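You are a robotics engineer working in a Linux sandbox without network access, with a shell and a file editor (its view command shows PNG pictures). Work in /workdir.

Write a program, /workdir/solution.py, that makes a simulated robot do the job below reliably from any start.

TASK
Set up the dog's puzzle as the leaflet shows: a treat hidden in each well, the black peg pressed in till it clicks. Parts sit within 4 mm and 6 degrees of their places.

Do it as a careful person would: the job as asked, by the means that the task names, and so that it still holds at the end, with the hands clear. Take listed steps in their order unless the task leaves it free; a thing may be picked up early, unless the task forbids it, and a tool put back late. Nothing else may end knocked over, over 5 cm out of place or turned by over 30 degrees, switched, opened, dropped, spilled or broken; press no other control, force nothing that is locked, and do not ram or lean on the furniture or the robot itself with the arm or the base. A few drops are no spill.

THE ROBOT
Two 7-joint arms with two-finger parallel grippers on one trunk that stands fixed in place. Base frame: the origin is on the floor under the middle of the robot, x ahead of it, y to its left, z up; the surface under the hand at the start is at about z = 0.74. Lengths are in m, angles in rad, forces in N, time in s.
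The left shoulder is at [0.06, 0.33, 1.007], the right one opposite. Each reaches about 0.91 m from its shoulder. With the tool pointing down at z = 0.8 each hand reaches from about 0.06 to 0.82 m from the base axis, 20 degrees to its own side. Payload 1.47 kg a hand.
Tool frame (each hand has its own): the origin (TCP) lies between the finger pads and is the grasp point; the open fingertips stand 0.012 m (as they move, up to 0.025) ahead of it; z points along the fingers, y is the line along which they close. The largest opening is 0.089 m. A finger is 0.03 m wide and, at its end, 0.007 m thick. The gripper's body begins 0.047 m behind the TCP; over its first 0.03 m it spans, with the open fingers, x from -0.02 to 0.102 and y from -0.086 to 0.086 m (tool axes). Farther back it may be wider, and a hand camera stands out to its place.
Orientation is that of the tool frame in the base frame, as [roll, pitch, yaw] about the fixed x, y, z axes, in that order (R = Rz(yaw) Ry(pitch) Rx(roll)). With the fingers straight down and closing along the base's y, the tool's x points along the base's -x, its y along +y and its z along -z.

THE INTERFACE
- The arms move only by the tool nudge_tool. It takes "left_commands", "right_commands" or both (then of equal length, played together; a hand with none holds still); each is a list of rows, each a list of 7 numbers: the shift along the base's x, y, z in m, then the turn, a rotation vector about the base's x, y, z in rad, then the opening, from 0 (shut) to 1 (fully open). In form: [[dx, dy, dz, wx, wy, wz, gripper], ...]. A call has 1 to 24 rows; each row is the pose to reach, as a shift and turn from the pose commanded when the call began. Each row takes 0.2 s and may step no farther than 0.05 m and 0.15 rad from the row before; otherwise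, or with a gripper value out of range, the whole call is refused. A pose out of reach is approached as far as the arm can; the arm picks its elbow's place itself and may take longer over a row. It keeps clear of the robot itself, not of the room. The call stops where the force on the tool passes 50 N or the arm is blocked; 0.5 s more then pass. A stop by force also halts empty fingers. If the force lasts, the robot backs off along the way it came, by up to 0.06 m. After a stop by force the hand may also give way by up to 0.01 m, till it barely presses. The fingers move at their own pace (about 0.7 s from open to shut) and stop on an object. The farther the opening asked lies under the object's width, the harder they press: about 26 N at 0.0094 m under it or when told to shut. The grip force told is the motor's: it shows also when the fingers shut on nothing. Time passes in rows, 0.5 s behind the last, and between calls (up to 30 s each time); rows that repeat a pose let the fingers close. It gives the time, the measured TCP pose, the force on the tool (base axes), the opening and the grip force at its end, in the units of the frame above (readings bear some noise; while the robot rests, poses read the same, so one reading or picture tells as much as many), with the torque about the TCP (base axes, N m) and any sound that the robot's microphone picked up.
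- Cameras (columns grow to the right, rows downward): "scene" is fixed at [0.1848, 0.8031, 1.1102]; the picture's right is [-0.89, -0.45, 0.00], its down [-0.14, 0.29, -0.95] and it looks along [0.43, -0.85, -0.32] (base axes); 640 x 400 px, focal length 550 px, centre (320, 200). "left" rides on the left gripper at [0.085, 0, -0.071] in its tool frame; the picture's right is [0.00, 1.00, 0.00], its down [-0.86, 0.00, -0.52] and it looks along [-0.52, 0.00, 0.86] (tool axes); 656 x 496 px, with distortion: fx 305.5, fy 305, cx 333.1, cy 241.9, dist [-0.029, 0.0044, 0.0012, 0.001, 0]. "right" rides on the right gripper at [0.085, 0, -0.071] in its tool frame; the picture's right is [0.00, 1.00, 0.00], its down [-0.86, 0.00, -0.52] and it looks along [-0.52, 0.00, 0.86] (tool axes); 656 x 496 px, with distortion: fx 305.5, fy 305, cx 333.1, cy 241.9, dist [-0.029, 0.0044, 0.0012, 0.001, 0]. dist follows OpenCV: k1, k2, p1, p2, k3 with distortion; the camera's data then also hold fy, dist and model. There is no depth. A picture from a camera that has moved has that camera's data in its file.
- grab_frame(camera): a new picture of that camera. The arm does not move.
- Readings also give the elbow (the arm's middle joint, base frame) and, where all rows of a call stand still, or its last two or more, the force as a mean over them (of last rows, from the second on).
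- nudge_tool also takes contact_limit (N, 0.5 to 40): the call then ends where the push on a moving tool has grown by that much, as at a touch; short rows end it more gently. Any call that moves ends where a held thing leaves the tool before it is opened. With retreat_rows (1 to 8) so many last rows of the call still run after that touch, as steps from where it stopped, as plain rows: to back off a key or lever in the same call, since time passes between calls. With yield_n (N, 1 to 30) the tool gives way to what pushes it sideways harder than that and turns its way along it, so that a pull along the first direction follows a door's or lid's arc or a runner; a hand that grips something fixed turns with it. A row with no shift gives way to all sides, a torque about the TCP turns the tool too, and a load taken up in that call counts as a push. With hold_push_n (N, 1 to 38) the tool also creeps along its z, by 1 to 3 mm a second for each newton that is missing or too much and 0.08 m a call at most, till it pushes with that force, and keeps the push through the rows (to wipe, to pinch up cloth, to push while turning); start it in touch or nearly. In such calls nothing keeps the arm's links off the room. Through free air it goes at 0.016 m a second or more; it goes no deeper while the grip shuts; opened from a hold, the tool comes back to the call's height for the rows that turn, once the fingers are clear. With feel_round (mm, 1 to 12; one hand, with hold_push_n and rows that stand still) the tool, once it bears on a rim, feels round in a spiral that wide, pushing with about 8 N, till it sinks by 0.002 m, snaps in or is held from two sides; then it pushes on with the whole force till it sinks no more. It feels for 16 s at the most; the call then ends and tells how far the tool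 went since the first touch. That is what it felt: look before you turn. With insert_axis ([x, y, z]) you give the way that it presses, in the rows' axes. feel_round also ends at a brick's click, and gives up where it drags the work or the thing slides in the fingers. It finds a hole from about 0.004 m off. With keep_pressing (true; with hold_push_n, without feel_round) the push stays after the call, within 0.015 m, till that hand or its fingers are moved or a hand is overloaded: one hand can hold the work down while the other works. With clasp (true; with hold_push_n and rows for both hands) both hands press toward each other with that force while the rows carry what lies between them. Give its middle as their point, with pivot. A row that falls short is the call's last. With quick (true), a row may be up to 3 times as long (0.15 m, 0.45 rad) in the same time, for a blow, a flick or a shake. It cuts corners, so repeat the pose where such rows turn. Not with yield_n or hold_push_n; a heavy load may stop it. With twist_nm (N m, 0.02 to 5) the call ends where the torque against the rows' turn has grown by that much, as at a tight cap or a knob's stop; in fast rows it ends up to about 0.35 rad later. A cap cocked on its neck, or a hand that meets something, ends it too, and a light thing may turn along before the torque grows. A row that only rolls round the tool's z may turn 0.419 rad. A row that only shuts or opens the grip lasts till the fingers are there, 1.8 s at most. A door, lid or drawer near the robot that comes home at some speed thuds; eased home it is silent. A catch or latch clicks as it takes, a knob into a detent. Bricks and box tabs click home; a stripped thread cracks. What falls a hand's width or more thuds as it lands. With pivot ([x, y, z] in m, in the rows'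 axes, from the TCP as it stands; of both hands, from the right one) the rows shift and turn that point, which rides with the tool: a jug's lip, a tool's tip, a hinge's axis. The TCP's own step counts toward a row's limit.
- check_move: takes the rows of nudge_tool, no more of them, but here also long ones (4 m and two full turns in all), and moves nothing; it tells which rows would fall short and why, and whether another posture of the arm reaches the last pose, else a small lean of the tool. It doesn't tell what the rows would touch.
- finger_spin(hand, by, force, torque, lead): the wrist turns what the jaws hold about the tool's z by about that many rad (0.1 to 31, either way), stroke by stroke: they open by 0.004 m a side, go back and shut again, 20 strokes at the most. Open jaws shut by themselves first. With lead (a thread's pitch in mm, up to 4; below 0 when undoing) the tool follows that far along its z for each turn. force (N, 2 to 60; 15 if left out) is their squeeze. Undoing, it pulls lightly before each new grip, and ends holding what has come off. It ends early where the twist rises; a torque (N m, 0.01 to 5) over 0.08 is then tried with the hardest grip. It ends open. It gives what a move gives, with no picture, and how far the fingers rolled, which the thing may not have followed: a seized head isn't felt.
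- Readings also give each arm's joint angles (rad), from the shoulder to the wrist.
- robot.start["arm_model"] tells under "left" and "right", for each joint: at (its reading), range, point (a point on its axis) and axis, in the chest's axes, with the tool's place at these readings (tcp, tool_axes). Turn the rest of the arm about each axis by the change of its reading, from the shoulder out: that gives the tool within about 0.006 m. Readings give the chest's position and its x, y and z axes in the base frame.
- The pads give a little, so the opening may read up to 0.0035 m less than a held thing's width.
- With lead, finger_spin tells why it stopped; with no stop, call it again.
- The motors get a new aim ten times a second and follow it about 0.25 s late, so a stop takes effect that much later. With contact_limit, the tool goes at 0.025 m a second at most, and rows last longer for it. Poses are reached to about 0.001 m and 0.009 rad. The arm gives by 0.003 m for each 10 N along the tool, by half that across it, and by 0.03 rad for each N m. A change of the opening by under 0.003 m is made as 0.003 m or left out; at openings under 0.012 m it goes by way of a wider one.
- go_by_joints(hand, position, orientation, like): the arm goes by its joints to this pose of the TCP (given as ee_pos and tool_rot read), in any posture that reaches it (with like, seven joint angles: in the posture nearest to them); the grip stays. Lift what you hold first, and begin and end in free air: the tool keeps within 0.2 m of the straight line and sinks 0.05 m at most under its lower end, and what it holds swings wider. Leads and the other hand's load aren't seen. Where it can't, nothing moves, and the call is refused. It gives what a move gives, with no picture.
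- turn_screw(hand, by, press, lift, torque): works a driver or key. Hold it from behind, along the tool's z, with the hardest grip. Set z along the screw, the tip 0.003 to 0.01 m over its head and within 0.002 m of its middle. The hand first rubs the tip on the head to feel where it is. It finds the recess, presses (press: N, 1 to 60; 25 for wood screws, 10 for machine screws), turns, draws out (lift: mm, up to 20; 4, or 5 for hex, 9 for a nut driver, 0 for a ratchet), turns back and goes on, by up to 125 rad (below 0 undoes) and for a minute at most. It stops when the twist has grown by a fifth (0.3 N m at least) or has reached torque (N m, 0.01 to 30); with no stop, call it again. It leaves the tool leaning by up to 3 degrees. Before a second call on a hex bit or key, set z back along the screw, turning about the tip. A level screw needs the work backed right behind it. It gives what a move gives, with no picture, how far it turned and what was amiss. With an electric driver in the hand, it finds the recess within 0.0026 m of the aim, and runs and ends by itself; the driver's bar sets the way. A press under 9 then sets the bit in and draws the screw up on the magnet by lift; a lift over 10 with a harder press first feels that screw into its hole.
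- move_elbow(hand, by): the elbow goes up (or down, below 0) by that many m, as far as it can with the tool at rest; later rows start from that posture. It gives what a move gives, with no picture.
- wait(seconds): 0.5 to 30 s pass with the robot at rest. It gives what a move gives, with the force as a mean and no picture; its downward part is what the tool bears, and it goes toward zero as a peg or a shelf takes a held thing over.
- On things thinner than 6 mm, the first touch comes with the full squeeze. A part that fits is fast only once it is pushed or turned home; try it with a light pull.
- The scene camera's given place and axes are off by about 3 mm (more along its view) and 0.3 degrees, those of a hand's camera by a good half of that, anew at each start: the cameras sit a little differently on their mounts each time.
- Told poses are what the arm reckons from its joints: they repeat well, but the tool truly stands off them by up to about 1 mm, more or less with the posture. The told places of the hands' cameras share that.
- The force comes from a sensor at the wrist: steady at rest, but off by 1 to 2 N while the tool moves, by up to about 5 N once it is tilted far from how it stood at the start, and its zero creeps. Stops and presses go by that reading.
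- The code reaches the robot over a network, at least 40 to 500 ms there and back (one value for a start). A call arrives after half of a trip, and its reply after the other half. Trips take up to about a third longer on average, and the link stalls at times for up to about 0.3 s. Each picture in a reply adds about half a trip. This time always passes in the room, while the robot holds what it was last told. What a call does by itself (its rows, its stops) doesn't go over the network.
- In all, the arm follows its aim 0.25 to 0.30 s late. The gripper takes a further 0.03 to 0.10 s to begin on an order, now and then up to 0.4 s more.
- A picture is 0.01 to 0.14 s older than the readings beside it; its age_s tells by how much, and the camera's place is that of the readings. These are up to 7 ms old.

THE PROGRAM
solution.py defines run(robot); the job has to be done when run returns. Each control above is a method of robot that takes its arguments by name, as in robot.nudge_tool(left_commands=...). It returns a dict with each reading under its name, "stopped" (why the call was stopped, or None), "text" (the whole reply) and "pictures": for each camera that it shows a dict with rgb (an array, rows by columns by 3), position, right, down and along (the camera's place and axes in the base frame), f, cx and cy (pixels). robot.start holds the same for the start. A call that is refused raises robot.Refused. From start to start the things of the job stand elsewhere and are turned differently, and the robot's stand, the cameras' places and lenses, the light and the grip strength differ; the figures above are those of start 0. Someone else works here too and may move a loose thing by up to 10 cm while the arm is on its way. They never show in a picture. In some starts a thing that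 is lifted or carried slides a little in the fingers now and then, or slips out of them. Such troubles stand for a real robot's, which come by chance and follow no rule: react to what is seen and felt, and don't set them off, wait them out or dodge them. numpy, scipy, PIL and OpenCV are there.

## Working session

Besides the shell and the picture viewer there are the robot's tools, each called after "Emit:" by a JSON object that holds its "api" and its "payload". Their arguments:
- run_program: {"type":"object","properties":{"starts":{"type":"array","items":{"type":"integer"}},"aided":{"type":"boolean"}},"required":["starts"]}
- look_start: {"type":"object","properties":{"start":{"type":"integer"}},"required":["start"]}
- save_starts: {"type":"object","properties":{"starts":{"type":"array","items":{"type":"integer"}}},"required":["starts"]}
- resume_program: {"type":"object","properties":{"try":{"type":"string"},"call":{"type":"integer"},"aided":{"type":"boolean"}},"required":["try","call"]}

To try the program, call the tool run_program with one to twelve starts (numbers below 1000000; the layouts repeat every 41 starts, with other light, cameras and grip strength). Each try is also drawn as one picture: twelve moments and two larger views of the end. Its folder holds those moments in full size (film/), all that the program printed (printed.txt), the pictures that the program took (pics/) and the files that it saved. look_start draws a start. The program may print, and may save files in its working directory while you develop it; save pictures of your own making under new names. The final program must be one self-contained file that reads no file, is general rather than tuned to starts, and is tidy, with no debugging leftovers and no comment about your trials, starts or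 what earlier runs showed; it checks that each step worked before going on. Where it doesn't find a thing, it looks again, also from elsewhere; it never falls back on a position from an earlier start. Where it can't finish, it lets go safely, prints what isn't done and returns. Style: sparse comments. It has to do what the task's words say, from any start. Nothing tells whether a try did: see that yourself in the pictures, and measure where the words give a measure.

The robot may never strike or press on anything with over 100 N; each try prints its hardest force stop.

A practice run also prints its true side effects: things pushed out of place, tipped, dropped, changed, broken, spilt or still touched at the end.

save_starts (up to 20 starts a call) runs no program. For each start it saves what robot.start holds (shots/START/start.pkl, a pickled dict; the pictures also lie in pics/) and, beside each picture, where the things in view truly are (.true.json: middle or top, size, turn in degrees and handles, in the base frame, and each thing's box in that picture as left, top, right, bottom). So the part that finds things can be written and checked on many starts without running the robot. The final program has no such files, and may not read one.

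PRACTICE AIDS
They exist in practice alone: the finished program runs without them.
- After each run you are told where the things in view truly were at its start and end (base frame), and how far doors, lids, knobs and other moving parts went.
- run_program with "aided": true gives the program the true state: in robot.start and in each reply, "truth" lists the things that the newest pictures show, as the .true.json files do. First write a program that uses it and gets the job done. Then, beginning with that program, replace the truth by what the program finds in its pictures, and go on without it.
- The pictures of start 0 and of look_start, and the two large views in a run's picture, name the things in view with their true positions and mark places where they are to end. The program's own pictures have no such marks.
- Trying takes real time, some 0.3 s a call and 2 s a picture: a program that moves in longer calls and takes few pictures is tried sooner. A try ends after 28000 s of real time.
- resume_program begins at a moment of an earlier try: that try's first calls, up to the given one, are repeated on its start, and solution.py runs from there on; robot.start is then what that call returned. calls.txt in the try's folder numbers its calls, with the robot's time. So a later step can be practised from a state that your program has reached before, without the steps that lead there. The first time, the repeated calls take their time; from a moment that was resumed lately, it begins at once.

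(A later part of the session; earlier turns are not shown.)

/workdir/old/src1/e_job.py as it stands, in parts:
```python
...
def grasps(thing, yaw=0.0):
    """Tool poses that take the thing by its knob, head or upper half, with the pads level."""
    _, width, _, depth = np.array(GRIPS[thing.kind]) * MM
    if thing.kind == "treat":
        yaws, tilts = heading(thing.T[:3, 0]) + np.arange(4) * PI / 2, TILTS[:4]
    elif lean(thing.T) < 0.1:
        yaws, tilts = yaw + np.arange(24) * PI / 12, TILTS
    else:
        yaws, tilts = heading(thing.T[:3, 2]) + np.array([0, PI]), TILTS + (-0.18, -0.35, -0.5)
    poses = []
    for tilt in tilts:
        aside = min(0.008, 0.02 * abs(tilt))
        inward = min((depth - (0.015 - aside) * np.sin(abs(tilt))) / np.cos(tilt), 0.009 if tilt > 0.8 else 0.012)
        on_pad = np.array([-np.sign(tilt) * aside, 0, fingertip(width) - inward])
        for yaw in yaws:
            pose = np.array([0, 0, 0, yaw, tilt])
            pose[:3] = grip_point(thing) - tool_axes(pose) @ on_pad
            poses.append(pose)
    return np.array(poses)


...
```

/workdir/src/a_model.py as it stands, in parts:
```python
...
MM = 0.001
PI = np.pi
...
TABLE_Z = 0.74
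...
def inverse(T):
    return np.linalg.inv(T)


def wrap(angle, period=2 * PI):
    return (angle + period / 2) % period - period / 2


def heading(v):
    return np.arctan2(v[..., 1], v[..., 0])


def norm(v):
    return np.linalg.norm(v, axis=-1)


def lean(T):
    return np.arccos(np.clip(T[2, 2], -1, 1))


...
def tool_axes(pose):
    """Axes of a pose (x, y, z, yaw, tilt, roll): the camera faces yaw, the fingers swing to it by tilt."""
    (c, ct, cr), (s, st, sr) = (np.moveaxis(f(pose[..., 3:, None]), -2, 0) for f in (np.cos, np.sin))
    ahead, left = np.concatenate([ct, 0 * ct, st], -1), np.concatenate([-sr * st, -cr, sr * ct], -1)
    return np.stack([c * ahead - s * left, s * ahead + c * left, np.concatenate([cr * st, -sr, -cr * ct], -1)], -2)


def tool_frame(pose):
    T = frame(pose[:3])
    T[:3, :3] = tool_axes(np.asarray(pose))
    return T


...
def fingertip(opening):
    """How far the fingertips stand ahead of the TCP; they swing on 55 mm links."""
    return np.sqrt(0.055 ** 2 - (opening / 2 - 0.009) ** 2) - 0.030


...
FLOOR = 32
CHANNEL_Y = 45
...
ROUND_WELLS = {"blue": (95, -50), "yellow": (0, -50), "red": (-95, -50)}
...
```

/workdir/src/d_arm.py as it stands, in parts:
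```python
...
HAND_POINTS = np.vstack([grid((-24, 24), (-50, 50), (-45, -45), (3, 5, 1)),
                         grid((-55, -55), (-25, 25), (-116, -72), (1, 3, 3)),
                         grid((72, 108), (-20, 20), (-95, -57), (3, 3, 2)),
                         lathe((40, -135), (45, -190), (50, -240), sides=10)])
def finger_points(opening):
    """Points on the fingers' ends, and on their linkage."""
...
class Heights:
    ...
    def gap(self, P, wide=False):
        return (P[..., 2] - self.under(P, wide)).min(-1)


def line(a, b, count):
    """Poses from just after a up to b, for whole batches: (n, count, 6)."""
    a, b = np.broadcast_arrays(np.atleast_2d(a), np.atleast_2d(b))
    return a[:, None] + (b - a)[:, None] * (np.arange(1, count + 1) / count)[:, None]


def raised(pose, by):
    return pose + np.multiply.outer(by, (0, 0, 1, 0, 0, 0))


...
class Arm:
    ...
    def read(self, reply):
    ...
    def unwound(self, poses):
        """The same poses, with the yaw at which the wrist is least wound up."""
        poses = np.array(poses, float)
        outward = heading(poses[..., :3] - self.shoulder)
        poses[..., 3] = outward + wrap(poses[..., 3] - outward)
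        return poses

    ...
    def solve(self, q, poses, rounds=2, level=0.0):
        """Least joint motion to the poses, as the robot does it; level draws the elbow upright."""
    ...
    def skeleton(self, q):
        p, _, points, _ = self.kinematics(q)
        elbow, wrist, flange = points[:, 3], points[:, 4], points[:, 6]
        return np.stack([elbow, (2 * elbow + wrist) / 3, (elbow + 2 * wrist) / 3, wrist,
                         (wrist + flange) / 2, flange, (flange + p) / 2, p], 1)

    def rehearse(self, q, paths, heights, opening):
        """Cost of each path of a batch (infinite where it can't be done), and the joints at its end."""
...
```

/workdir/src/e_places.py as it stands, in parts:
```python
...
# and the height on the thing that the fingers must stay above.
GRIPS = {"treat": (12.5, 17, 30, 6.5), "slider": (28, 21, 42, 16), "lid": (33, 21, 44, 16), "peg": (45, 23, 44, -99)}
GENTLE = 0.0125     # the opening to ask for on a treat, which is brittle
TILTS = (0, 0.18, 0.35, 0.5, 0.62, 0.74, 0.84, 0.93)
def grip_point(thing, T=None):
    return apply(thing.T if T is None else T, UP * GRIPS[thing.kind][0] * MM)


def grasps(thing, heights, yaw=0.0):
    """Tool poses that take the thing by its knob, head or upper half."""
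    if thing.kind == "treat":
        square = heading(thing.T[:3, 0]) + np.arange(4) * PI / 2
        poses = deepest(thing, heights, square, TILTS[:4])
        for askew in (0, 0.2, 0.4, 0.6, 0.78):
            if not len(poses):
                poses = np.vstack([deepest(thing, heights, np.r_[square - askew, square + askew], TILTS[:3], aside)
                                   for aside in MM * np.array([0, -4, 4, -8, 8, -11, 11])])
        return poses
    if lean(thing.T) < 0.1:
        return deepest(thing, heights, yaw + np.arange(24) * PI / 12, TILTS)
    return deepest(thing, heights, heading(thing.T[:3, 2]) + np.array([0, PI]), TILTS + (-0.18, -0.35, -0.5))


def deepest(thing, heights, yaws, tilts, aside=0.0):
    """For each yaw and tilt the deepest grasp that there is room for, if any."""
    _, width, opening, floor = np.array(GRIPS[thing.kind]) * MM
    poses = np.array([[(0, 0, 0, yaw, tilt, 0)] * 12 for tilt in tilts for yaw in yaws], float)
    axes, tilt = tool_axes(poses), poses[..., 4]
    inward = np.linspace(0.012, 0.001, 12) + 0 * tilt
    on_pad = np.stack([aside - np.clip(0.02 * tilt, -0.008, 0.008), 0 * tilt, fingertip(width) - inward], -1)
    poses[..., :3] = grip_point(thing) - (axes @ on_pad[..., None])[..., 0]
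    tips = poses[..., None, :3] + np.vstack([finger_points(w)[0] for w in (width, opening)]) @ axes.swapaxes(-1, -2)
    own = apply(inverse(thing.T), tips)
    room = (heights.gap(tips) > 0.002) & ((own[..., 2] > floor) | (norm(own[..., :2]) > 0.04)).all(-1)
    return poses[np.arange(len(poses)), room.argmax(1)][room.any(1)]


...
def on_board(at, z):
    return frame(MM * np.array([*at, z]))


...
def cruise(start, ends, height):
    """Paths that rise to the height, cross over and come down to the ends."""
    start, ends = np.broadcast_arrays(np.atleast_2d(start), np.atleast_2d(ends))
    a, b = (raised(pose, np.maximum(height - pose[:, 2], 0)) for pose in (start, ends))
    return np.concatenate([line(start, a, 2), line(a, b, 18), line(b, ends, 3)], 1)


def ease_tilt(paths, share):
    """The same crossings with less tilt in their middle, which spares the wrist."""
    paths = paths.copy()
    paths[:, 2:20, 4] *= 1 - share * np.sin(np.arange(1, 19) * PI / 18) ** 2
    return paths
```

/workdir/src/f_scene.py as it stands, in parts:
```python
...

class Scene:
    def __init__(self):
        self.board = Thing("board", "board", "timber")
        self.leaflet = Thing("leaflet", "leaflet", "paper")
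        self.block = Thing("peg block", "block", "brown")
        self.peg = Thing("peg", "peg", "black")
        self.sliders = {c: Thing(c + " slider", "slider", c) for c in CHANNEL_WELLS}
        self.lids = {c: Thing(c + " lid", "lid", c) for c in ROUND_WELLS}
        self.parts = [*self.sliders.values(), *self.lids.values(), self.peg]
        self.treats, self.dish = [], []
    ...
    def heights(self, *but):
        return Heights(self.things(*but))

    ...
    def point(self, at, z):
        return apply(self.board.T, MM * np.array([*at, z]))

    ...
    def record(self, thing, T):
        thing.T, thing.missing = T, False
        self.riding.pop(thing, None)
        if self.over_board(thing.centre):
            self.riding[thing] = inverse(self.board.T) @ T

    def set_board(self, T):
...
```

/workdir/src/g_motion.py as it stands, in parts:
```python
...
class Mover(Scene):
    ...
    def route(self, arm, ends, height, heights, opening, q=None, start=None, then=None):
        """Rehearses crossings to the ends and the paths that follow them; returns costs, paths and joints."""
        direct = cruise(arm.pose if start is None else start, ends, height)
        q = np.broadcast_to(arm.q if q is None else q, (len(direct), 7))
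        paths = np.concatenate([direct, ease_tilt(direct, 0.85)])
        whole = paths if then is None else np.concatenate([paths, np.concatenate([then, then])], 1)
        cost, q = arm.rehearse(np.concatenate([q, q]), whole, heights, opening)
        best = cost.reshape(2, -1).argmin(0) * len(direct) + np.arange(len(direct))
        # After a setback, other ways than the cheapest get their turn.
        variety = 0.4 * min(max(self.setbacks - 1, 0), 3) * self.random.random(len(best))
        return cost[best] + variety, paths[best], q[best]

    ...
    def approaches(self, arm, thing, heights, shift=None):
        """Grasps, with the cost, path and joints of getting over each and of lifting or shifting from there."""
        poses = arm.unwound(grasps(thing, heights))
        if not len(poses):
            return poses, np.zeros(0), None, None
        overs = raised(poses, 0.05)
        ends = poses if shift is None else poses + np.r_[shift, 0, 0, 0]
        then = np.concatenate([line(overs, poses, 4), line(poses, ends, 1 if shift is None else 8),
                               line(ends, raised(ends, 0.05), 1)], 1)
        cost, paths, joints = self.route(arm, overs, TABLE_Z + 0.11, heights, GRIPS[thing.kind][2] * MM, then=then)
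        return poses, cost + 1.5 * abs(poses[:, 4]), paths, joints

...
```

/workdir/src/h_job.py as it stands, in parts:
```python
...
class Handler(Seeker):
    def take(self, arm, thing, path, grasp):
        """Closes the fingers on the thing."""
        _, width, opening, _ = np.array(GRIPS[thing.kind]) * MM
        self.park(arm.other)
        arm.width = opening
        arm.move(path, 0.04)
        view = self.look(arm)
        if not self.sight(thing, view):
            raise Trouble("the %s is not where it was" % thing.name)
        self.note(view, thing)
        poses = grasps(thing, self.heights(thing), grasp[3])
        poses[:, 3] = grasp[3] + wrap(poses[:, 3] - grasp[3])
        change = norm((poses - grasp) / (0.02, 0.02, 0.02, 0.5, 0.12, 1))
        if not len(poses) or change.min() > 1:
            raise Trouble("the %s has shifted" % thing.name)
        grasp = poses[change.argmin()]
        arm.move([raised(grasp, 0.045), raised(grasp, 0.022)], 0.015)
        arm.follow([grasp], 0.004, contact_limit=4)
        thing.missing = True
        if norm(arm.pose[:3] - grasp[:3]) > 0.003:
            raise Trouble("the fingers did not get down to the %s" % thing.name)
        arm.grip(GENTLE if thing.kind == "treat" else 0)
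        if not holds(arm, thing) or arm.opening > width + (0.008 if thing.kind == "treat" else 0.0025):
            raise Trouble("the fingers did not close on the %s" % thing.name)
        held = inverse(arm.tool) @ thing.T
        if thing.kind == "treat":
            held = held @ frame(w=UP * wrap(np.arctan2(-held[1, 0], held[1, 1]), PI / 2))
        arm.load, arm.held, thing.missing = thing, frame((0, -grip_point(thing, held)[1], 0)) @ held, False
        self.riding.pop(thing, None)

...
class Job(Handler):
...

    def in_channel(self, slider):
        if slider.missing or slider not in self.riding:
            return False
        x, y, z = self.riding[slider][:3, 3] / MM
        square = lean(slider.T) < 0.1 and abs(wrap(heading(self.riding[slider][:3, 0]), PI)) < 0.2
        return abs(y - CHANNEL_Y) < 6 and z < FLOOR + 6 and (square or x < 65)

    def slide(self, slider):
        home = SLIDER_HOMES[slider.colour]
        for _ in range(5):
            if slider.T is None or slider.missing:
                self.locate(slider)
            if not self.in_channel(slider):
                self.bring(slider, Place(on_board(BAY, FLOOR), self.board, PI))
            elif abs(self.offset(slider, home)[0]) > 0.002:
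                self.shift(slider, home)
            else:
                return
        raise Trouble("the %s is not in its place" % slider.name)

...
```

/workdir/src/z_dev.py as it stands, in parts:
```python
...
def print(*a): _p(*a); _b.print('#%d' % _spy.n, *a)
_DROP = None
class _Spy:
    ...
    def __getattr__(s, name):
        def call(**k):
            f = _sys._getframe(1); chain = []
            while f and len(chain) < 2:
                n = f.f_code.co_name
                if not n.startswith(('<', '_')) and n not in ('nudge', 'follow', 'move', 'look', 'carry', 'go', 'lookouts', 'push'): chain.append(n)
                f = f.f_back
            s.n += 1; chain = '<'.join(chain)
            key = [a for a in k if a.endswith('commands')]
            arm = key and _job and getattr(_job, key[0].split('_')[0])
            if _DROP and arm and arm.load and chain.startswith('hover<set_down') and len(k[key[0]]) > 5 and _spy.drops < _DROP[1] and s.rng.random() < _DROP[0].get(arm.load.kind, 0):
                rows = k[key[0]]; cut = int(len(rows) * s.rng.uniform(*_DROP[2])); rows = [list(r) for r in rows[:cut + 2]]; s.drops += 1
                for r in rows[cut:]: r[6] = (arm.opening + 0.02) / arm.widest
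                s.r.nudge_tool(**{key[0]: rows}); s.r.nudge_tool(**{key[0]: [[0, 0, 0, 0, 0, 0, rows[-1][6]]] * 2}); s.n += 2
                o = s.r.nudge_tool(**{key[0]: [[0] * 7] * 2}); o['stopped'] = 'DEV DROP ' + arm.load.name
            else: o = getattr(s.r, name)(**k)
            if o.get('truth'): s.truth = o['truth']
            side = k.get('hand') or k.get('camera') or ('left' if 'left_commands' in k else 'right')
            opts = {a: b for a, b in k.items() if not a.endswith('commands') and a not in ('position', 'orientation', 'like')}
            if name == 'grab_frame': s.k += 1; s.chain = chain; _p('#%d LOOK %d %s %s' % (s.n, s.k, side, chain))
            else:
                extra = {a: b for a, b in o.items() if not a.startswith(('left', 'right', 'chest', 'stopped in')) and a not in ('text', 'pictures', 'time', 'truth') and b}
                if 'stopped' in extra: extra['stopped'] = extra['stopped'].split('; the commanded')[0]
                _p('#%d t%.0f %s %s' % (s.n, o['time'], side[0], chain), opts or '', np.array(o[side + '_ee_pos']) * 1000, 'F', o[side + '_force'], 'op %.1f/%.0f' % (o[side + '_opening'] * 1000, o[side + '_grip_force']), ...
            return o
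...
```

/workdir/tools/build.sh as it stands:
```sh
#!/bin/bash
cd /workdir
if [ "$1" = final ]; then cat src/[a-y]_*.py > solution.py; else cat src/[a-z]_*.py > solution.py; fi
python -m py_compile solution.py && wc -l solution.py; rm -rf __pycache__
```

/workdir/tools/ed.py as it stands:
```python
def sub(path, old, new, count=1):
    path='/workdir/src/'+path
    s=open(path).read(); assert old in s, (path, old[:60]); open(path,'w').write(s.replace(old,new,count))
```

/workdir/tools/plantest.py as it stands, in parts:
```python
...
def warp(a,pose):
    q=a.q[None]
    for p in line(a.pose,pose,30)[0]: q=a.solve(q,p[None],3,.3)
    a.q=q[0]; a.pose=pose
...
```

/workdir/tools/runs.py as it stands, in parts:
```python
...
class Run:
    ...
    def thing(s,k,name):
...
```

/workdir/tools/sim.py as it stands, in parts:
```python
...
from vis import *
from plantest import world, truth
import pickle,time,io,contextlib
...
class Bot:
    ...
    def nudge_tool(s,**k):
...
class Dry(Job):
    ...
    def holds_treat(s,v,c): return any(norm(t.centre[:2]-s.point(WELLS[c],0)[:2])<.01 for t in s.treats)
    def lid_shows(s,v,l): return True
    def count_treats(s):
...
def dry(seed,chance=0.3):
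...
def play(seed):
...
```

View /workdir/runs/014_start9/film.png

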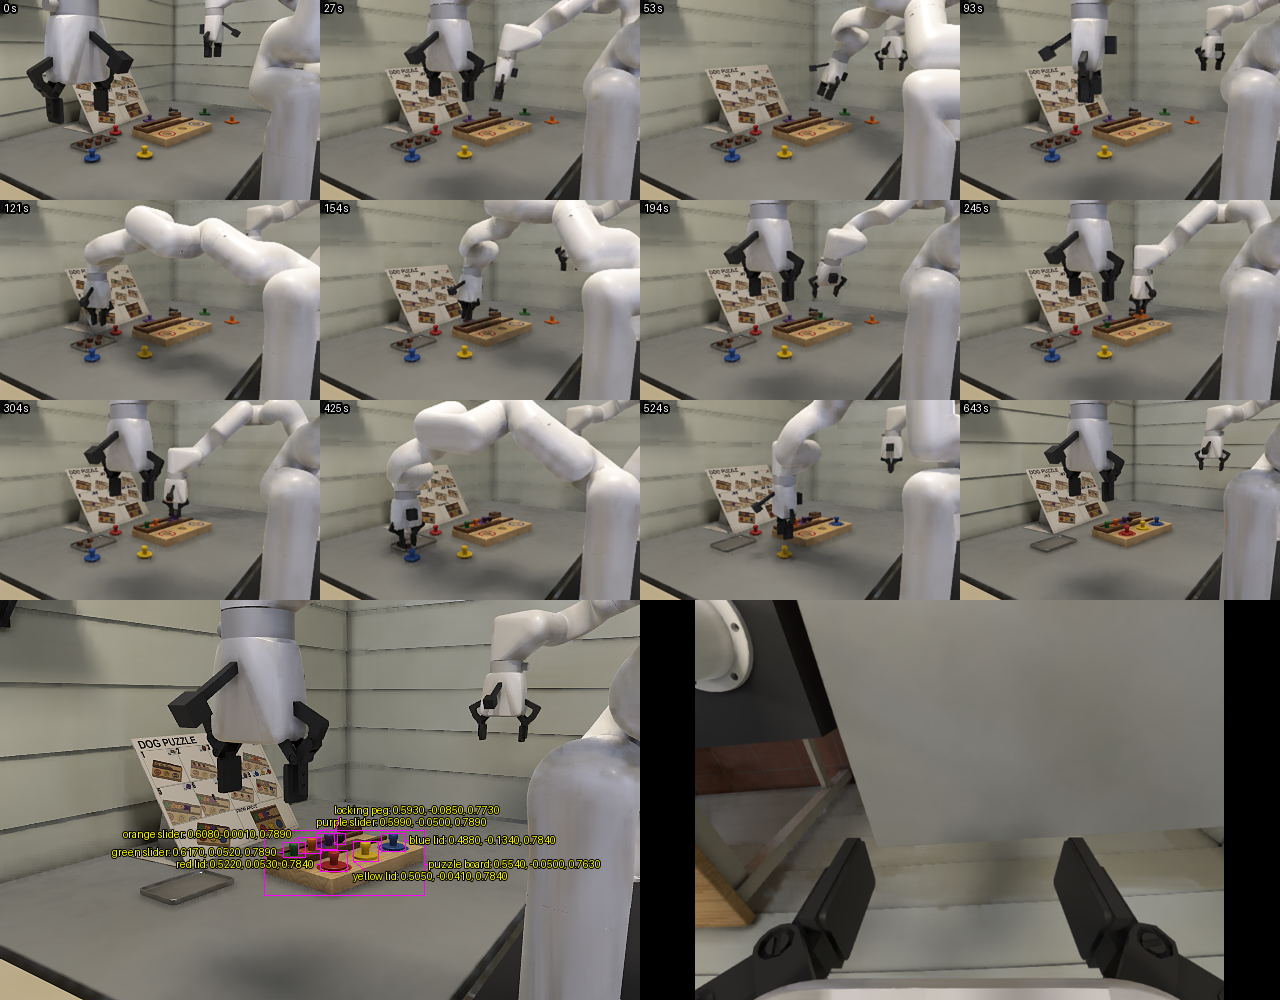

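```bash
cd /workdir; python - <<'E'
import sys; sys.path.insert(0,'tools')
from ed import sub
sub('f_scene.py','''            self.riding[thing] = inverse(self.board.T) @ T
''','''            pose = inverse(self.board.T) @ T
            if thing.kind == "slider" and in_channel(pose):
                pose = on_board((pose[0, 3] / MM, CHANNEL_Y), FLOOR)
            self.riding[thing], thing.T = pose, self.board.T @ pose
''')
sub('f_scene.py','''class Scene:
''','''def in_channel(pose):
    """Whether a slider at this pose on the board lies in the channel, which then sets its height and turn."""
    x, y, z = pose[:3, 3] / MM
    square = lean(pose) < 0.1 and abs(wrap(heading(pose[:3, 0]), PI)) < 0.2
    return z < FLOOR + 6 and (abs(y - CHANNEL_Y) < 12 if x < 65 else square and abs(y - CHANNEL_Y) < 6)


class Scene:
''')
s=open('src/h_job.py').read()
i=s.index('    def in_channel(self, slider):'); j=s.index('    def slide(self, slider):')
s=s[:i]+'''    def entered(self, slider):
        return not slider.missing and slider in self.riding and in_channel(self.riding[slider])

'''+s[j:]
s=s.replace('self.in_channel(','self.entered(')
open('src/h_job.py','w').write(s)
s=open('tools/sim.py').read()
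s=s.replace("def lid_shows(s,v,l): return True","def lid_shows(s,v,l): return norm((s.true if l.T is None else l.T)[:2,3]-s.point(ROUND_WELLS[l.colour],0)[:2])<.01")
open('tools/sim.py','w').write(s)
E
cd tools; cat > t10.py <<'E'
from sim import *
np.set_printoptions(precision=2,suppress=True,linewidth=200)
pl=Mover.plan
def p2(J,t,places,arms=None):
    r=pl(J,t,places,arms)
    if not arms and not r[1]:
        H=J.heights(t); print('XX',t.name,t.centre,'yaw',heading(t.T[:3,2]),'board',J.board.centre,heading(J.board.T[:3,0]),'leaf',J.leaflet.T[:2,3],len(places),len(grasps(t,H)),[(np.isfinite(J.approaches(a,t,H)[1]).sum(),a.pose,a.q) for a in J.arms],file=sys.stderr)
    return r
Mover.plan=p2
print(play(int(sys.argv[1])))
E
for s in 18 19 55 53; do python t10.py $s 2>&1 | awk 'NR<3 || /cpu/' | cut -c1-420; done
```

```text
XX peg [ 0.71 -0.21  0.75] yaw -1.0427798815645175 board [ 0.57 -0.02  0.76] 0.3665191429188092 leaf [0.81 0.05] 1 22 [(np.int64(1), array([ 0.36,  0.46,  1.  ,  1.5 , -0.  , -0.  ]), array([-0.41, -0.51, -0.  ,  2.42,  0.  ,  1.23,  1.09])), (np.int64(17), array([ 0.55, -0.03,  0.85,  1.62,  0.4 , -0.  ]), array([ 0.49,  0.4 , -0.05,  1.92,  0.59,  0.75, -1.59]))]
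XX red lid [0.89 0.31 0.76] yaw 0.0 board [ 0.57 -0.02  0.76] 0.3665191429188092 leaf [0.81 0.05] 1 192 [(np.int64(0), array([ 0.59, -0.07,  0.87, -1.75,  0.  ,  0.  ]), array([ 0.73,  0.77, -0.15,  1.21,  0.11,  1.17, -1.16])), (np.int64(0), array([ 0.36, -0.46,  1.  ,  1.  ,  0.  , -0.  ]), array([-0.41, -0.51,  0.  ,  2.42,  0.  ,  1.23, -1.41]))]
18 tL2.0 tL1.5 tL1.7 tL1.3 sR1.4 sR1.4 sR2.1 sR1.2 pXX pR5.3 pR4.7 tL1.0 tL1.1 tL0.3 tL1.1 lL1.3 lL0.6 lXX lXX lL4.7 n211 cpu38  ['Trying again: there is no way to bring the red lid']
XX yellow lid [0.91 0.28 0.76] yaw 0.0 board [0.58 0.   0.76] -0.3665191429188092 leaf [ 0.83 -0.06] 1 192 [(np.int64(0), array([ 0.65, -0.08,  0.87,  0.35,  0.18, -0.  ]), array([ 0.65,  0.96, -0.02,  0.91, -0.15,  1.18,  1.04])), (np.int64(0), array([ 0.36, -0.46,  1.  , -1.5 ,  0.  ,  0.  ]), array([ 0.03, -0.55, -0.36,  2.42, -0.2 ,  1.25,  1.28]))]
XX yellow lid [0.91 0.28 0.76] yaw 0.0 board [0.58 0.   0.76] -0.3665191429188092 leaf [ 0.83 -0.06] 6 192 [(np.int64(0), array([ 0.65, -0.08,  0.87,  0.35,  0.18, -0.  ]), array([ 0.65,  0.96, -0.02,  0.91, -0.15,  1.18,  1.04])), (np.int64(0), array([ 0.36, -0.46,  1.  , -1.5 ,  0.  ,  0.  ]), array([ 0.03, -0.55, -0.36,  2.42, -0.2 ,  1.25,  1.28]))]
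19 tL1.8 tL1.7 tL1.4 tL0.9 sR1.5 sR1.6 sR1.5 sR1.5 pR5.3 tL1.0 tL1.5 tL0.6 lL1.2 lXX lXX lL4.0 lL0.8 n200 cpu22  ['Trying again: there is no way to bring the yellow lid']
XX yellow lid [0.92 0.22 0.76] yaw 0.0 board [0.6  0.   0.76] -1.7695843791339898 leaf [ 0.84 -0.05] 1 192 [(np.int64(0), array([ 0.53, -0.08,  0.87,  1.05, -0.  ,  0.  ]), array([ 0.73,  0.61, -0.02,  1.47,  0.01,  1.06,  1.76])), (np.int64(0), array([ 0.36, -0.46,  1.  , -1.5 ,  0.  , -0.  ]), array([-0.04, -0.54, -0.31,  2.42, -0.17,  1.25,  1.25]))]
XX yellow lid [0.92 0.22 0.76] yaw 0.0 board [0.6  0.   0.76] -1.7695843791339898 leaf [ 0.84 -0.05] 6 192 [(np.int64(0), array([ 0.53, -0.08,  0.87,  1.05, -0.  ,  0.  ]), array([ 0.73,  0.61, -0.02,  1.47,  0.01,  1.06,  1.76])), (np.int64(0), array([ 0.36, -0.46,  1.  , -1.5 ,  0.  , -0.  ]), array([-0.04, -0.54, -0.31,  2.42, -0.17,  1.25,  1.25]))]
55 tL1.7 tL0.9 tL1.4 sR0.6 sR1.1 sR0.6 sR1.0 sR0.4 pR4.2 tL0.9 tL0.3 tL0.8 tL0.3 tL0.7 lL1.0 lXX lXX lL6.6 lL7.3 lL7.4 lL8.0 lL1.0 lL0.8 n225 cpu45  ['Trying again: there is no way to bring the yellow lid']
XX peg [ 0.8  -0.24  0.75] yaw 1.517636959122239 board [ 0.44 -0.03  0.76] -1.0610591513422136 leaf [ 0.88 -0.09] 1 22 [(np.int64(0), array([ 0.36,  0.46,  1.  ,  1.5 ,  0.  , -0.  ]), array([ 0.04, -0.56, -0.37,  2.42, -0.2 ,  1.25,  1.29])), (np.int64(0), array([ 0.43,  0.02,  0.85, -0.33,  0.4 , -0.  ]), array([ 0.55,  0.23,  0.32,  2.18, -0.71,  0.72,  1.72]))]
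XX peg [ 0.8  -0.24  0.75] yaw 1.517636959122239 board [ 0.44 -0.03  0.76] -1.0610591513422136 leaf [ 0.88 -0.09] 10 22 [(np.int64(0), array([ 0.36,  0.46,  1.  ,  1.5 ,  0.  , -0.  ]), array([ 0.04, -0.56, -0.37,  2.42, -0.2 ,  1.25,  1.29])), (np.int64(0), array([ 0.43,  0.02,  0.85, -0.33,  0.4 , -0.  ]), array([ 0.55,  0.23,  0.32,  2.18, -0.71,  0.72,  1.72]))]
53 tL1.8 tL1.8 tL1.4 tL1.5 sR1.1 sR1.1 sR0.7 sR0.6 pXX pXX pXX pXX pXX pXX pXX pXX pXX pXX pXX pXX pXX pXX pXX pXX n136 cpu52  ['Trying again: there is no way to bring the peg', 'Trying again: there is no way to bring the peg', 'Trying again: there is no way to bring the peg', 'Not done: peg, treats in the ringed wells, blue lid, yellow lid, red lid']
```

```bash
cd /workdir/tools; cat > why.py <<'E'
from sim import *
np.set_printoptions(precision=3,suppress=True,linewidth=200)
def why(arm,q,path,H,opening):
    tips,links=finger_points(opening); bulk=np.vstack([links,HAND_POINTS]); q=q[None]
    nb=arm.other.skeleton(arm.other.parked_q[None])[0]
    for k,p in enumerate(path):
        q=arm.solve(q,p[None]); b=arm.skeleton(q); ax=tool_axes(p).T
        m=np.r_[q[0,5]-.2,q[0,3]-.56,2.98-q[0,3],np.minimum(q[0]-arm.range[:,0],arm.range[:,1]-q[0])[[0,1,2,4,6]]-.1]
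        bad=dict(joint=m.min()<0,reach=norm(b[0,-1]-p[:3])>.003,tips=H.gap(p[:3]+tips@ax)<.0008,bulk=H.gap(p[:3]+bulk@ax,True)<.008,bones=H.gap(b[0,:4],True)<.08,nb=norm(b[0,:,None]-nb).min()<.2)
        if any(bad.values()): return k,[n for n,v in bad.items() if v],int(m.argmin()),p,q[0]
if __name__=='__main__':
    J=dry(53); a=J.right; t=J.peg; H=J.heights(t); warp(a,np.array([.36,-.46,1,0,0,0])); warp(J.left,np.array([.36,.46,1,0,0,0])); J.left.parked_q=J.left.q
    for g in a.unwound(grasps(t,H)):
        o=raised(g,.05); path=np.vstack([cruise(a.pose,o,TABLE_Z+.11)[0],line(o,g,4)[0]]); print(g,why(a,a.q,path,H,.044))
E
python why.py
```

```text
Traceback (most recent call last):
  File "/workdir/tools/why.py", line 12, in <module>
    J=dry(53); a=J.right; t=J.peg; H=J.heights(t); warp(a,np.array([.36,-.46,1,0,0,0])); warp(J.left,np.array([.36,.46,1,0,0,0])); J.left.parked_q=J.left.q
                                                   ^^^^
NameError: name 'warp' is not defined
```

```bash
cd /workdir/tools; sed -i 's/^from plantest import world, truth/from plantest import world, truth, warp/' sim.py; python why.py
```

```text
[ 0.803 -0.225  0.767  1.518  0.     0.   ] (18, ['joint', 'reach'], 1, array([ 0.779, -0.238,  0.858,  1.433,  0.   ,  0.   ]), array([ 0.122,  1.392,  0.234,  0.127, -0.234,  1.626, -1.286]))
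[ 0.803 -0.225  0.767 -1.624  0.     0.   ] (18, ['joint', 'reach'], 1, array([ 0.779, -0.238,  0.858, -1.534,  0.   ,  0.   ]), array([ 0.121,  1.382,  0.163,  0.145, -0.162,  1.616,  1.676]))
[ 0.803 -0.224  0.77   1.518  0.18   0.   ] (19, ['reach'], 1, array([ 0.803, -0.224,  0.85 ,  1.518,  0.18 ,  0.   ]), array([-0.005,  1.131,  0.269,  0.627, -0.089,  1.362, -1.389]))
[ 0.803 -0.225  0.77  -1.624  0.18   0.   ] (18, ['joint', 'reach'], 1, array([ 0.779, -0.238,  0.858, -1.534,  0.17 ,  0.   ]), array([ 0.261,  1.709,  0.091, -0.032, -0.274,  1.899,  1.631]))
[ 0.803 -0.224  0.771  1.518  0.35   0.   ] (19, ['reach'], 1, array([ 0.803, -0.224,  0.85 ,  1.518,  0.35 ,  0.   ]), array([-0.176,  0.848,  0.315,  0.799,  0.082,  0.966, -1.501]))
[ 0.803 -0.225  0.771 -1.624  0.35   0.   ] (18, ['reach'], 1, array([ 0.779, -0.239,  0.858, -1.534,  0.331,  0.   ]), array([ 0.045,  0.776, -0.317,  0.87 ,  0.   ,  1.079,  2.13 ]))
[ 0.803 -0.226  0.771  1.518  0.5    0.   ] (19, ['joint', 'reach'], 1, array([ 0.803, -0.226,  0.85 ,  1.518,  0.5  ,  0.   ]), array([ 0.135,  1.796,  0.396, -0.063,  0.019,  1.894, -1.355]))
[ 0.803 -0.224  0.771 -1.624  0.5    0.   ] (18, ['reach'], 1, array([ 0.779, -0.237,  0.858, -1.534,  0.472,  0.   ]), array([ 0.073,  0.871,  0.17 ,  0.785, -0.558,  1.175,  2.182]))
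[ 0.803 -0.229  0.772  1.518  0.62   0.   ] (19, ['joint', 'reach'], 1, array([ 0.803, -0.229,  0.85 ,  1.518,  0.62 ,  0.   ]), array([-0.013,  1.754,  0.3  , -0.012,  0.275,  1.75 , -1.479]))
[ 0.804 -0.221  0.772 -1.624  0.62   0.   ] (18, ['reach'], 1, array([ 0.779, -0.234,  0.858, -1.534,  0.586,  0.   ]), array([ 0.136,  0.988,  0.228,  0.728, -0.716,  1.356,  2.172]))
[ 0.803 -0.231  0.771  1.518  0.74   0.   ] (19, ['joint', 'reach'], 1, array([ 0.803, -0.231,  0.85 ,  1.518,  0.74 ,  0.   ]), array([-0.072,  1.693,  0.272,  0.006,  0.43 ,  1.675, -1.535]))
[ 0.804 -0.219  0.771 -1.624  0.74   0.   ] (18, ['reach'], 1, array([ 0.779, -0.232,  0.858, -1.534,  0.699,  0.   ]), array([ 0.223,  1.157,  0.255,  0.659, -0.877,  1.594,  2.074]))
[ 0.803 -0.233  0.77   1.518  0.84   0.   ] (19, ['joint', 'reach'], 1, array([ 0.803, -0.233,  0.85 ,  1.518,  0.84 ,  0.   ]), array([-0.102,  1.744,  0.253, -0.001,  0.546,  1.69 , -1.548]))
[ 0.804 -0.217  0.77  -1.624  0.84   0.   ] (18, ['reach'], 1, array([ 0.779, -0.23 ,  0.858, -1.534,  0.793,  0.   ]), array([ 0.254,  1.217,  0.278,  0.587, -0.988,  1.688,  2.069]))
[ 0.803 -0.234  0.77   1.518  0.93   0.   ] (19, ['joint', 'reach'], 1, array([ 0.803, -0.234,  0.85 ,  1.518,  0.93 ,  0.   ]), array([-0.121,  1.851,  0.245, -0.02 ,  0.636,  1.746, -1.516]))
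[ 0.804 -0.215  0.77  -1.624  0.93   0.   ] (17, ['joint', 'reach'], 1, array([ 0.755, -0.242,  0.867, -1.444,  0.827,  0.   ]), array([ 0.288,  1.28 ,  0.399,  0.507, -1.16 ,  1.701,  1.945]))
[ 0.803 -0.225  0.77   1.518 -0.18   0.   ] (18, ['reach'], 1, array([ 0.779, -0.238,  0.858,  1.433, -0.17 ,  0.   ]), array([ 0.113,  1.13 ,  0.214,  0.604, -0.357,  1.484, -1.176]))
[ 0.803 -0.224  0.77  -1.624 -0.18   0.   ] (18, ['joint', 'reach'], 1, array([ 0.779, -0.237,  0.858, -1.534, -0.17 ,  0.   ]), array([ 0.041,  1.289,  0.188,  0.331, -0.012,  1.517,  1.628]))
[ 0.803 -0.225  0.771  1.518 -0.35   0.   ] (17, ['reach'], 1, array([ 0.754, -0.252,  0.867,  1.349, -0.311,  0.   ]), array([ 0.042,  0.755, -0.079,  0.868, -0.136,  1.171, -0.898]))
[ 0.803 -0.224  0.771 -1.624 -0.35   0.   ] (18, ['joint'], 1, array([ 0.779, -0.237,  0.858, -1.534, -0.331,  0.   ]), array([-0.02 ,  1.275,  0.21 ,  0.384,  0.128,  1.487,  1.566]))
[ 0.803 -0.224  0.771  1.518 -0.5    0.   ] (16, ['joint', 'reach'], 1, array([ 0.73 , -0.263,  0.875,  1.265, -0.417,  0.   ]), array([ 0.212,  1.283,  0.191,  0.297, -0.54 ,  1.787, -1.038]))
[ 0.803 -0.226  0.771 -1.624 -0.5    0.   ] (18, ['joint'], 1, array([ 0.779, -0.239,  0.858, -1.534, -0.472,  0.   ]), array([-0.067,  1.31 ,  0.234,  0.353,  0.245,  1.506,  1.513]))
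```

```bash
cd /workdir; python - <<'E'
import sys; sys.path.insert(0,'tools')
from ed import sub
s=open('src/e_places.py').read()
i=s.index('def ease_tilt')
s=s[:i]+'''def variants(paths, shoulder):
    """Crossings as they are, with less tilt in their middle to spare the wrist, and drawn in to spare the reach."""
    eased, drawn = paths.copy(), paths.copy()
    middle = np.sin(np.arange(1, 19) * PI / 18)
    eased[:, 2:20, 4] *= 1 - 0.85 * middle ** 2
    drawn[:, 2:20, :2] += 0.2 * middle[:, None] * (shoulder[:2] - paths[:, 2:20, :2])
    return np.concatenate([paths, eased, drawn])
'''
open('src/e_places.py','w').write(s)
sub('g_motion.py','''        paths = np.concatenate([direct, ease_tilt(direct, 0.85)])
        whole = paths if then is None else np.concatenate([paths, np.concatenate([then, then])], 1)
        cost, q = arm.rehearse(np.concatenate([q, q]), whole, heights, opening)
        best = cost.reshape(2, -1).argmin(0) * len(direct) + np.arange(len(direct))
''','''        paths = variants(direct, arm.shoulder)
        whole = paths if then is None else np.concatenate([paths, np.concatenate([then] * 3)], 1)
        cost, q = arm.rehearse(np.concatenate([q] * 3), whole, heights, opening)
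        best = cost.reshape(3, -1).argmin(0) * len(direct) + np.arange(len(direct))
''')
sub('e_places.py','''    return deepest(thing, heights, heading(thing.T[:3, 2]) + np.array([0, PI]), TILTS + (-0.18, -0.35, -0.5))


def deepest(thing, heights, yaws, tilts, aside=0.0):''','''    poses = []
    for roll in (0, -0.14, 0.14, -0.28, 0.28):      # about the thing's own axis, for more reach
        askew = np.arcsin(np.clip(np.tan(roll) / np.tan(lean(thing.T)), -1, 1))
        yaws = heading(thing.T[:3, 2]) + np.array([askew, PI - askew])
        poses.append(deepest(thing, heights, yaws, TILTS + (-0.18, -0.35, -0.5), roll=roll))
    return np.vstack(poses)


def deepest(thing, heights, yaws, tilts, aside=0.0, roll=0.0):''')
sub('e_places.py','(0, 0, 0, yaw, tilt, 0)] * 12','(0, 0, 0, yaw, tilt, roll)] * 12')
sub('g_motion.py','cost + 1.5 * abs(poses[:, 4]), paths','cost + abs(poses[:, 4:]) @ (1.5, 6), paths')
sub('h_job.py','(0.02, 0.02, 0.02, 0.5, 0.12, 1))','(0.02, 0.02, 0.02, 0.5, 0.12, 0.1))')
E
cd tools; cat > t11.py <<'E'
from sim import *
np.set_printoptions(precision=3,suppress=True,linewidth=200)
J=dry(53); t=J.peg; H=J.heights(t)
for g in grasps(t,H):
    if abs(wrap(g[3]-heading(t.T[:3,2])))<1 and g[5]>=0: print(g[3:],(inverse(tool_frame(g))@np.r_[grip_point(t),1])[:3]*1000-(0,0,fingertip(.023)*1000),(inverse(tool_frame(g))@t.T)[:3,2])
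E
python t11.py; python sim.py "[18,19,53,55]"
```

```text
[1.518 0.    0.   ] [ -0.   0. -10.] [ 0.991 -0.    -0.13 ]
[1.518 0.18  0.   ] [-3.6  0.  -8. ] [ 0.999 -0.     0.049]
[1.518 0.35  0.   ] [-7.  0. -8.] [0.976 0.    0.217]
[1.518 0.5   0.   ] [-8.  0. -8.] [ 0.933 -0.     0.361]
[1.518 0.62  0.   ] [-8.  0. -7.] [ 0.883 -0.     0.47 ]
[1.518 0.74  0.   ] [-8.  0. -7.] [ 0.82  -0.     0.572]
[1.518 0.84  0.   ] [-8.  0. -7.] [ 0.759 -0.     0.651]
[1.518 0.93  0.   ] [-8.  0. -7.] [ 0.697 -0.     0.717]
[ 1.518 -0.18   0.   ] [ 3.6  0.  -8. ] [ 0.952 -0.    -0.306]
[ 1.518 -0.35   0.   ] [ 7.  0. -8.] [ 0.887  0.    -0.462]
[ 1.518 -0.5    0.   ] [ 8.  0. -8.] [ 0.808 -0.    -0.59 ]
[1.536 0.    0.14 ] [ 0.  0. -7.] [ 0.991 -0.    -0.132]
[1.536 0.18  0.14 ] [-3.6  0.  -5. ] [ 0.999 -0.     0.048]
[1.536 0.35  0.14 ] [-7.  0. -5.] [ 0.976 -0.     0.216]
[1.536 0.5   0.14 ] [-8.  0. -4.] [ 0.933 -0.     0.36 ]
[1.536 0.62  0.14 ] [-8.  0. -4.] [ 0.883 -0.     0.469]
[1.536 0.74  0.14 ] [-8.  0. -3.] [ 0.821 -0.     0.571]
[1.536 0.84  0.14 ] [-8.  0. -3.] [ 0.76 -0.    0.65]
[1.536 0.93  0.14 ] [-8.  0. -2.] [ 0.698 -0.     0.716]
[ 1.536 -0.18   0.14 ] [ 3.6  0.  -5. ] [ 0.952 -0.    -0.307]
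[ 1.536 -0.35   0.14 ] [ 7.  0. -5.] [ 0.886 -0.    -0.464]
[ 1.536 -0.5    0.14 ] [ 8.  0. -4.] [ 0.807 -0.    -0.591]
[1.555 0.    0.28 ] [ 0. -0. -3.] [ 0.991 -0.    -0.136]
[1.555 0.18  0.28 ] [-3.6 -0.  -1. ] [ 0.999 -0.     0.044]
[1.555 0.35  0.28 ] [-7.  0. -1.] [ 0.977 -0.     0.212]
[ 1.555 -0.18   0.28 ] [ 3.6  0.  -1. ] [ 0.95  -0.    -0.311]
[ 1.555 -0.35   0.28 ] [ 7.  0. -1.] [ 0.884 -0.    -0.467]
18 tL2.0 tL1.5 tL1.7 tL1.3 sR1.4 sR1.4 sR2.1 sR1.2 pR8.5 pR5.3 pR4.7 tL1.0 tL1.1 tL0.3 tL1.1 lL1.3 lL0.6 lL4.5 n209 cpu29  
19 tL1.8 tL1.7 tL1.4 tL0.9 sR1.4 sR1.6 sR1.5 sR1.5 pR5.3 tL0.9 tL1.5 tL0.6 lL1.2 lL4.7 lL0.9 n198 cpu18  
53 tL1.8 tL1.8 tL1.4 tL1.5 sR1.1 sR1.1 sR0.7 sR0.6 pXX pR6.4 pR3.5 tL0.8 tL1.0 tL0.5 tL1.1 lL1.0 lL3.1 lL2.7 lL0.9 n213 cpu28  
55 tL1.7 tL0.9 tL1.4 sR0.7 sR0.9 sR0.6 sR1.0 sR0.4 pR4.1 tL0.9 tL0.3 tL0.8 tL0.3 tL0.7 lL1.0 lXX lXX lL6.6 lL7.3 lL7.2 lL8.0 lL1.1 lL0.8 n225 cpu38  ['Trying again: there is no way to bring the yellow lid']
```

```bash
cd /workdir; python - <<'E'
import sys; sys.path.insert(0,'tools')
from ed import sub
sub('e_places.py','"peg": (45, 23, 44, -99)','"peg": (45, 23, 38, -99)')
sub('e_places.py','(0, -0.14, 0.14, -0.28, 0.28)','(0, -0.14, 0.14, -0.26, 0.26)')
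sub('e_places.py','np.linspace(0.012, 0.001, 12) + 0 * tilt','np.linspace(0.012, 0.003 if lean(thing.T) > 0.1 else 0.001, 12) + 0 * tilt')
E
grep -l "slipped" runs/*/log.txt runs/*/printed.txt | head; grep -h -B6 -A1 "slipped" runs/*/log.txt | cut -c1-260 | head -40; cd tools; (python sim.py "range(60,160)" > /tmp/sim1.txt 2>&1 &)
```

```text
runs/013_start1/log.txt
runs/007_start0/printed.txt
runs/007_start2/printed.txt
runs/011_start2/printed.txt
runs/013_start1/printed.txt
#142 t328 r take<bring  [ 839.2 -399.3  805.4] F [-0.1, -0.2, -0.3] op 42.3/0 
#143 t330 r take<bring {'contact_limit': 4} [ 839.2 -399.3  783.6] F [-0.1, -0.2, -0.2] op 42.3/0 
#144 t332 r grip<take  [ 839.2 -399.3  783.9] F [-0.1, -0.1, -0.2] op 20.8/26 
#145 t335 r bring<slide {'contact_limit': 8} [ 839.2 -399.   814.6] F [0.1, -0.3, -0.6] op 20.8/26 
#146 t339 r hover<set_down  [ 656.8 -129.6  864.9] F [-0.4, -0.9, -0.2] op 0.0/20 {'stopped': 'stopped in row 15 (right hand): the held thing left the tool'}
#147 t340 r grip<hover  [ 656.6 -129.   865.3] F [-0.3, -0.4, 0.0] op 0.0/20 
Trying again: the purple slider slipped out of the fingers
#148 t342 r view_of<locate  [ 623.9 -165.6  902. ] F [-0.2, -0.5, 0.1] op 88.8/0 
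```

```bash
cd /workdir; python - <<'E'
import sys; sys.path.insert(0,'tools')
from ed import sub
sub('z_dev.py',"_DROP = None","_DROP = ({'treat': .2, 'slider': .25, 'lid': .3, 'peg': .4}, 4, (.15, .95))")
sub('z_dev.py',"o = s.r.nudge_tool(**{key[0]: [[0] * 7] * 2})","o = s.r.nudge_tool(**{key[0]: [[0] * 6 + [arm.width / arm.widest]] * 2})")
E
tools/build.sh
```

```text
1772 solution.py
```

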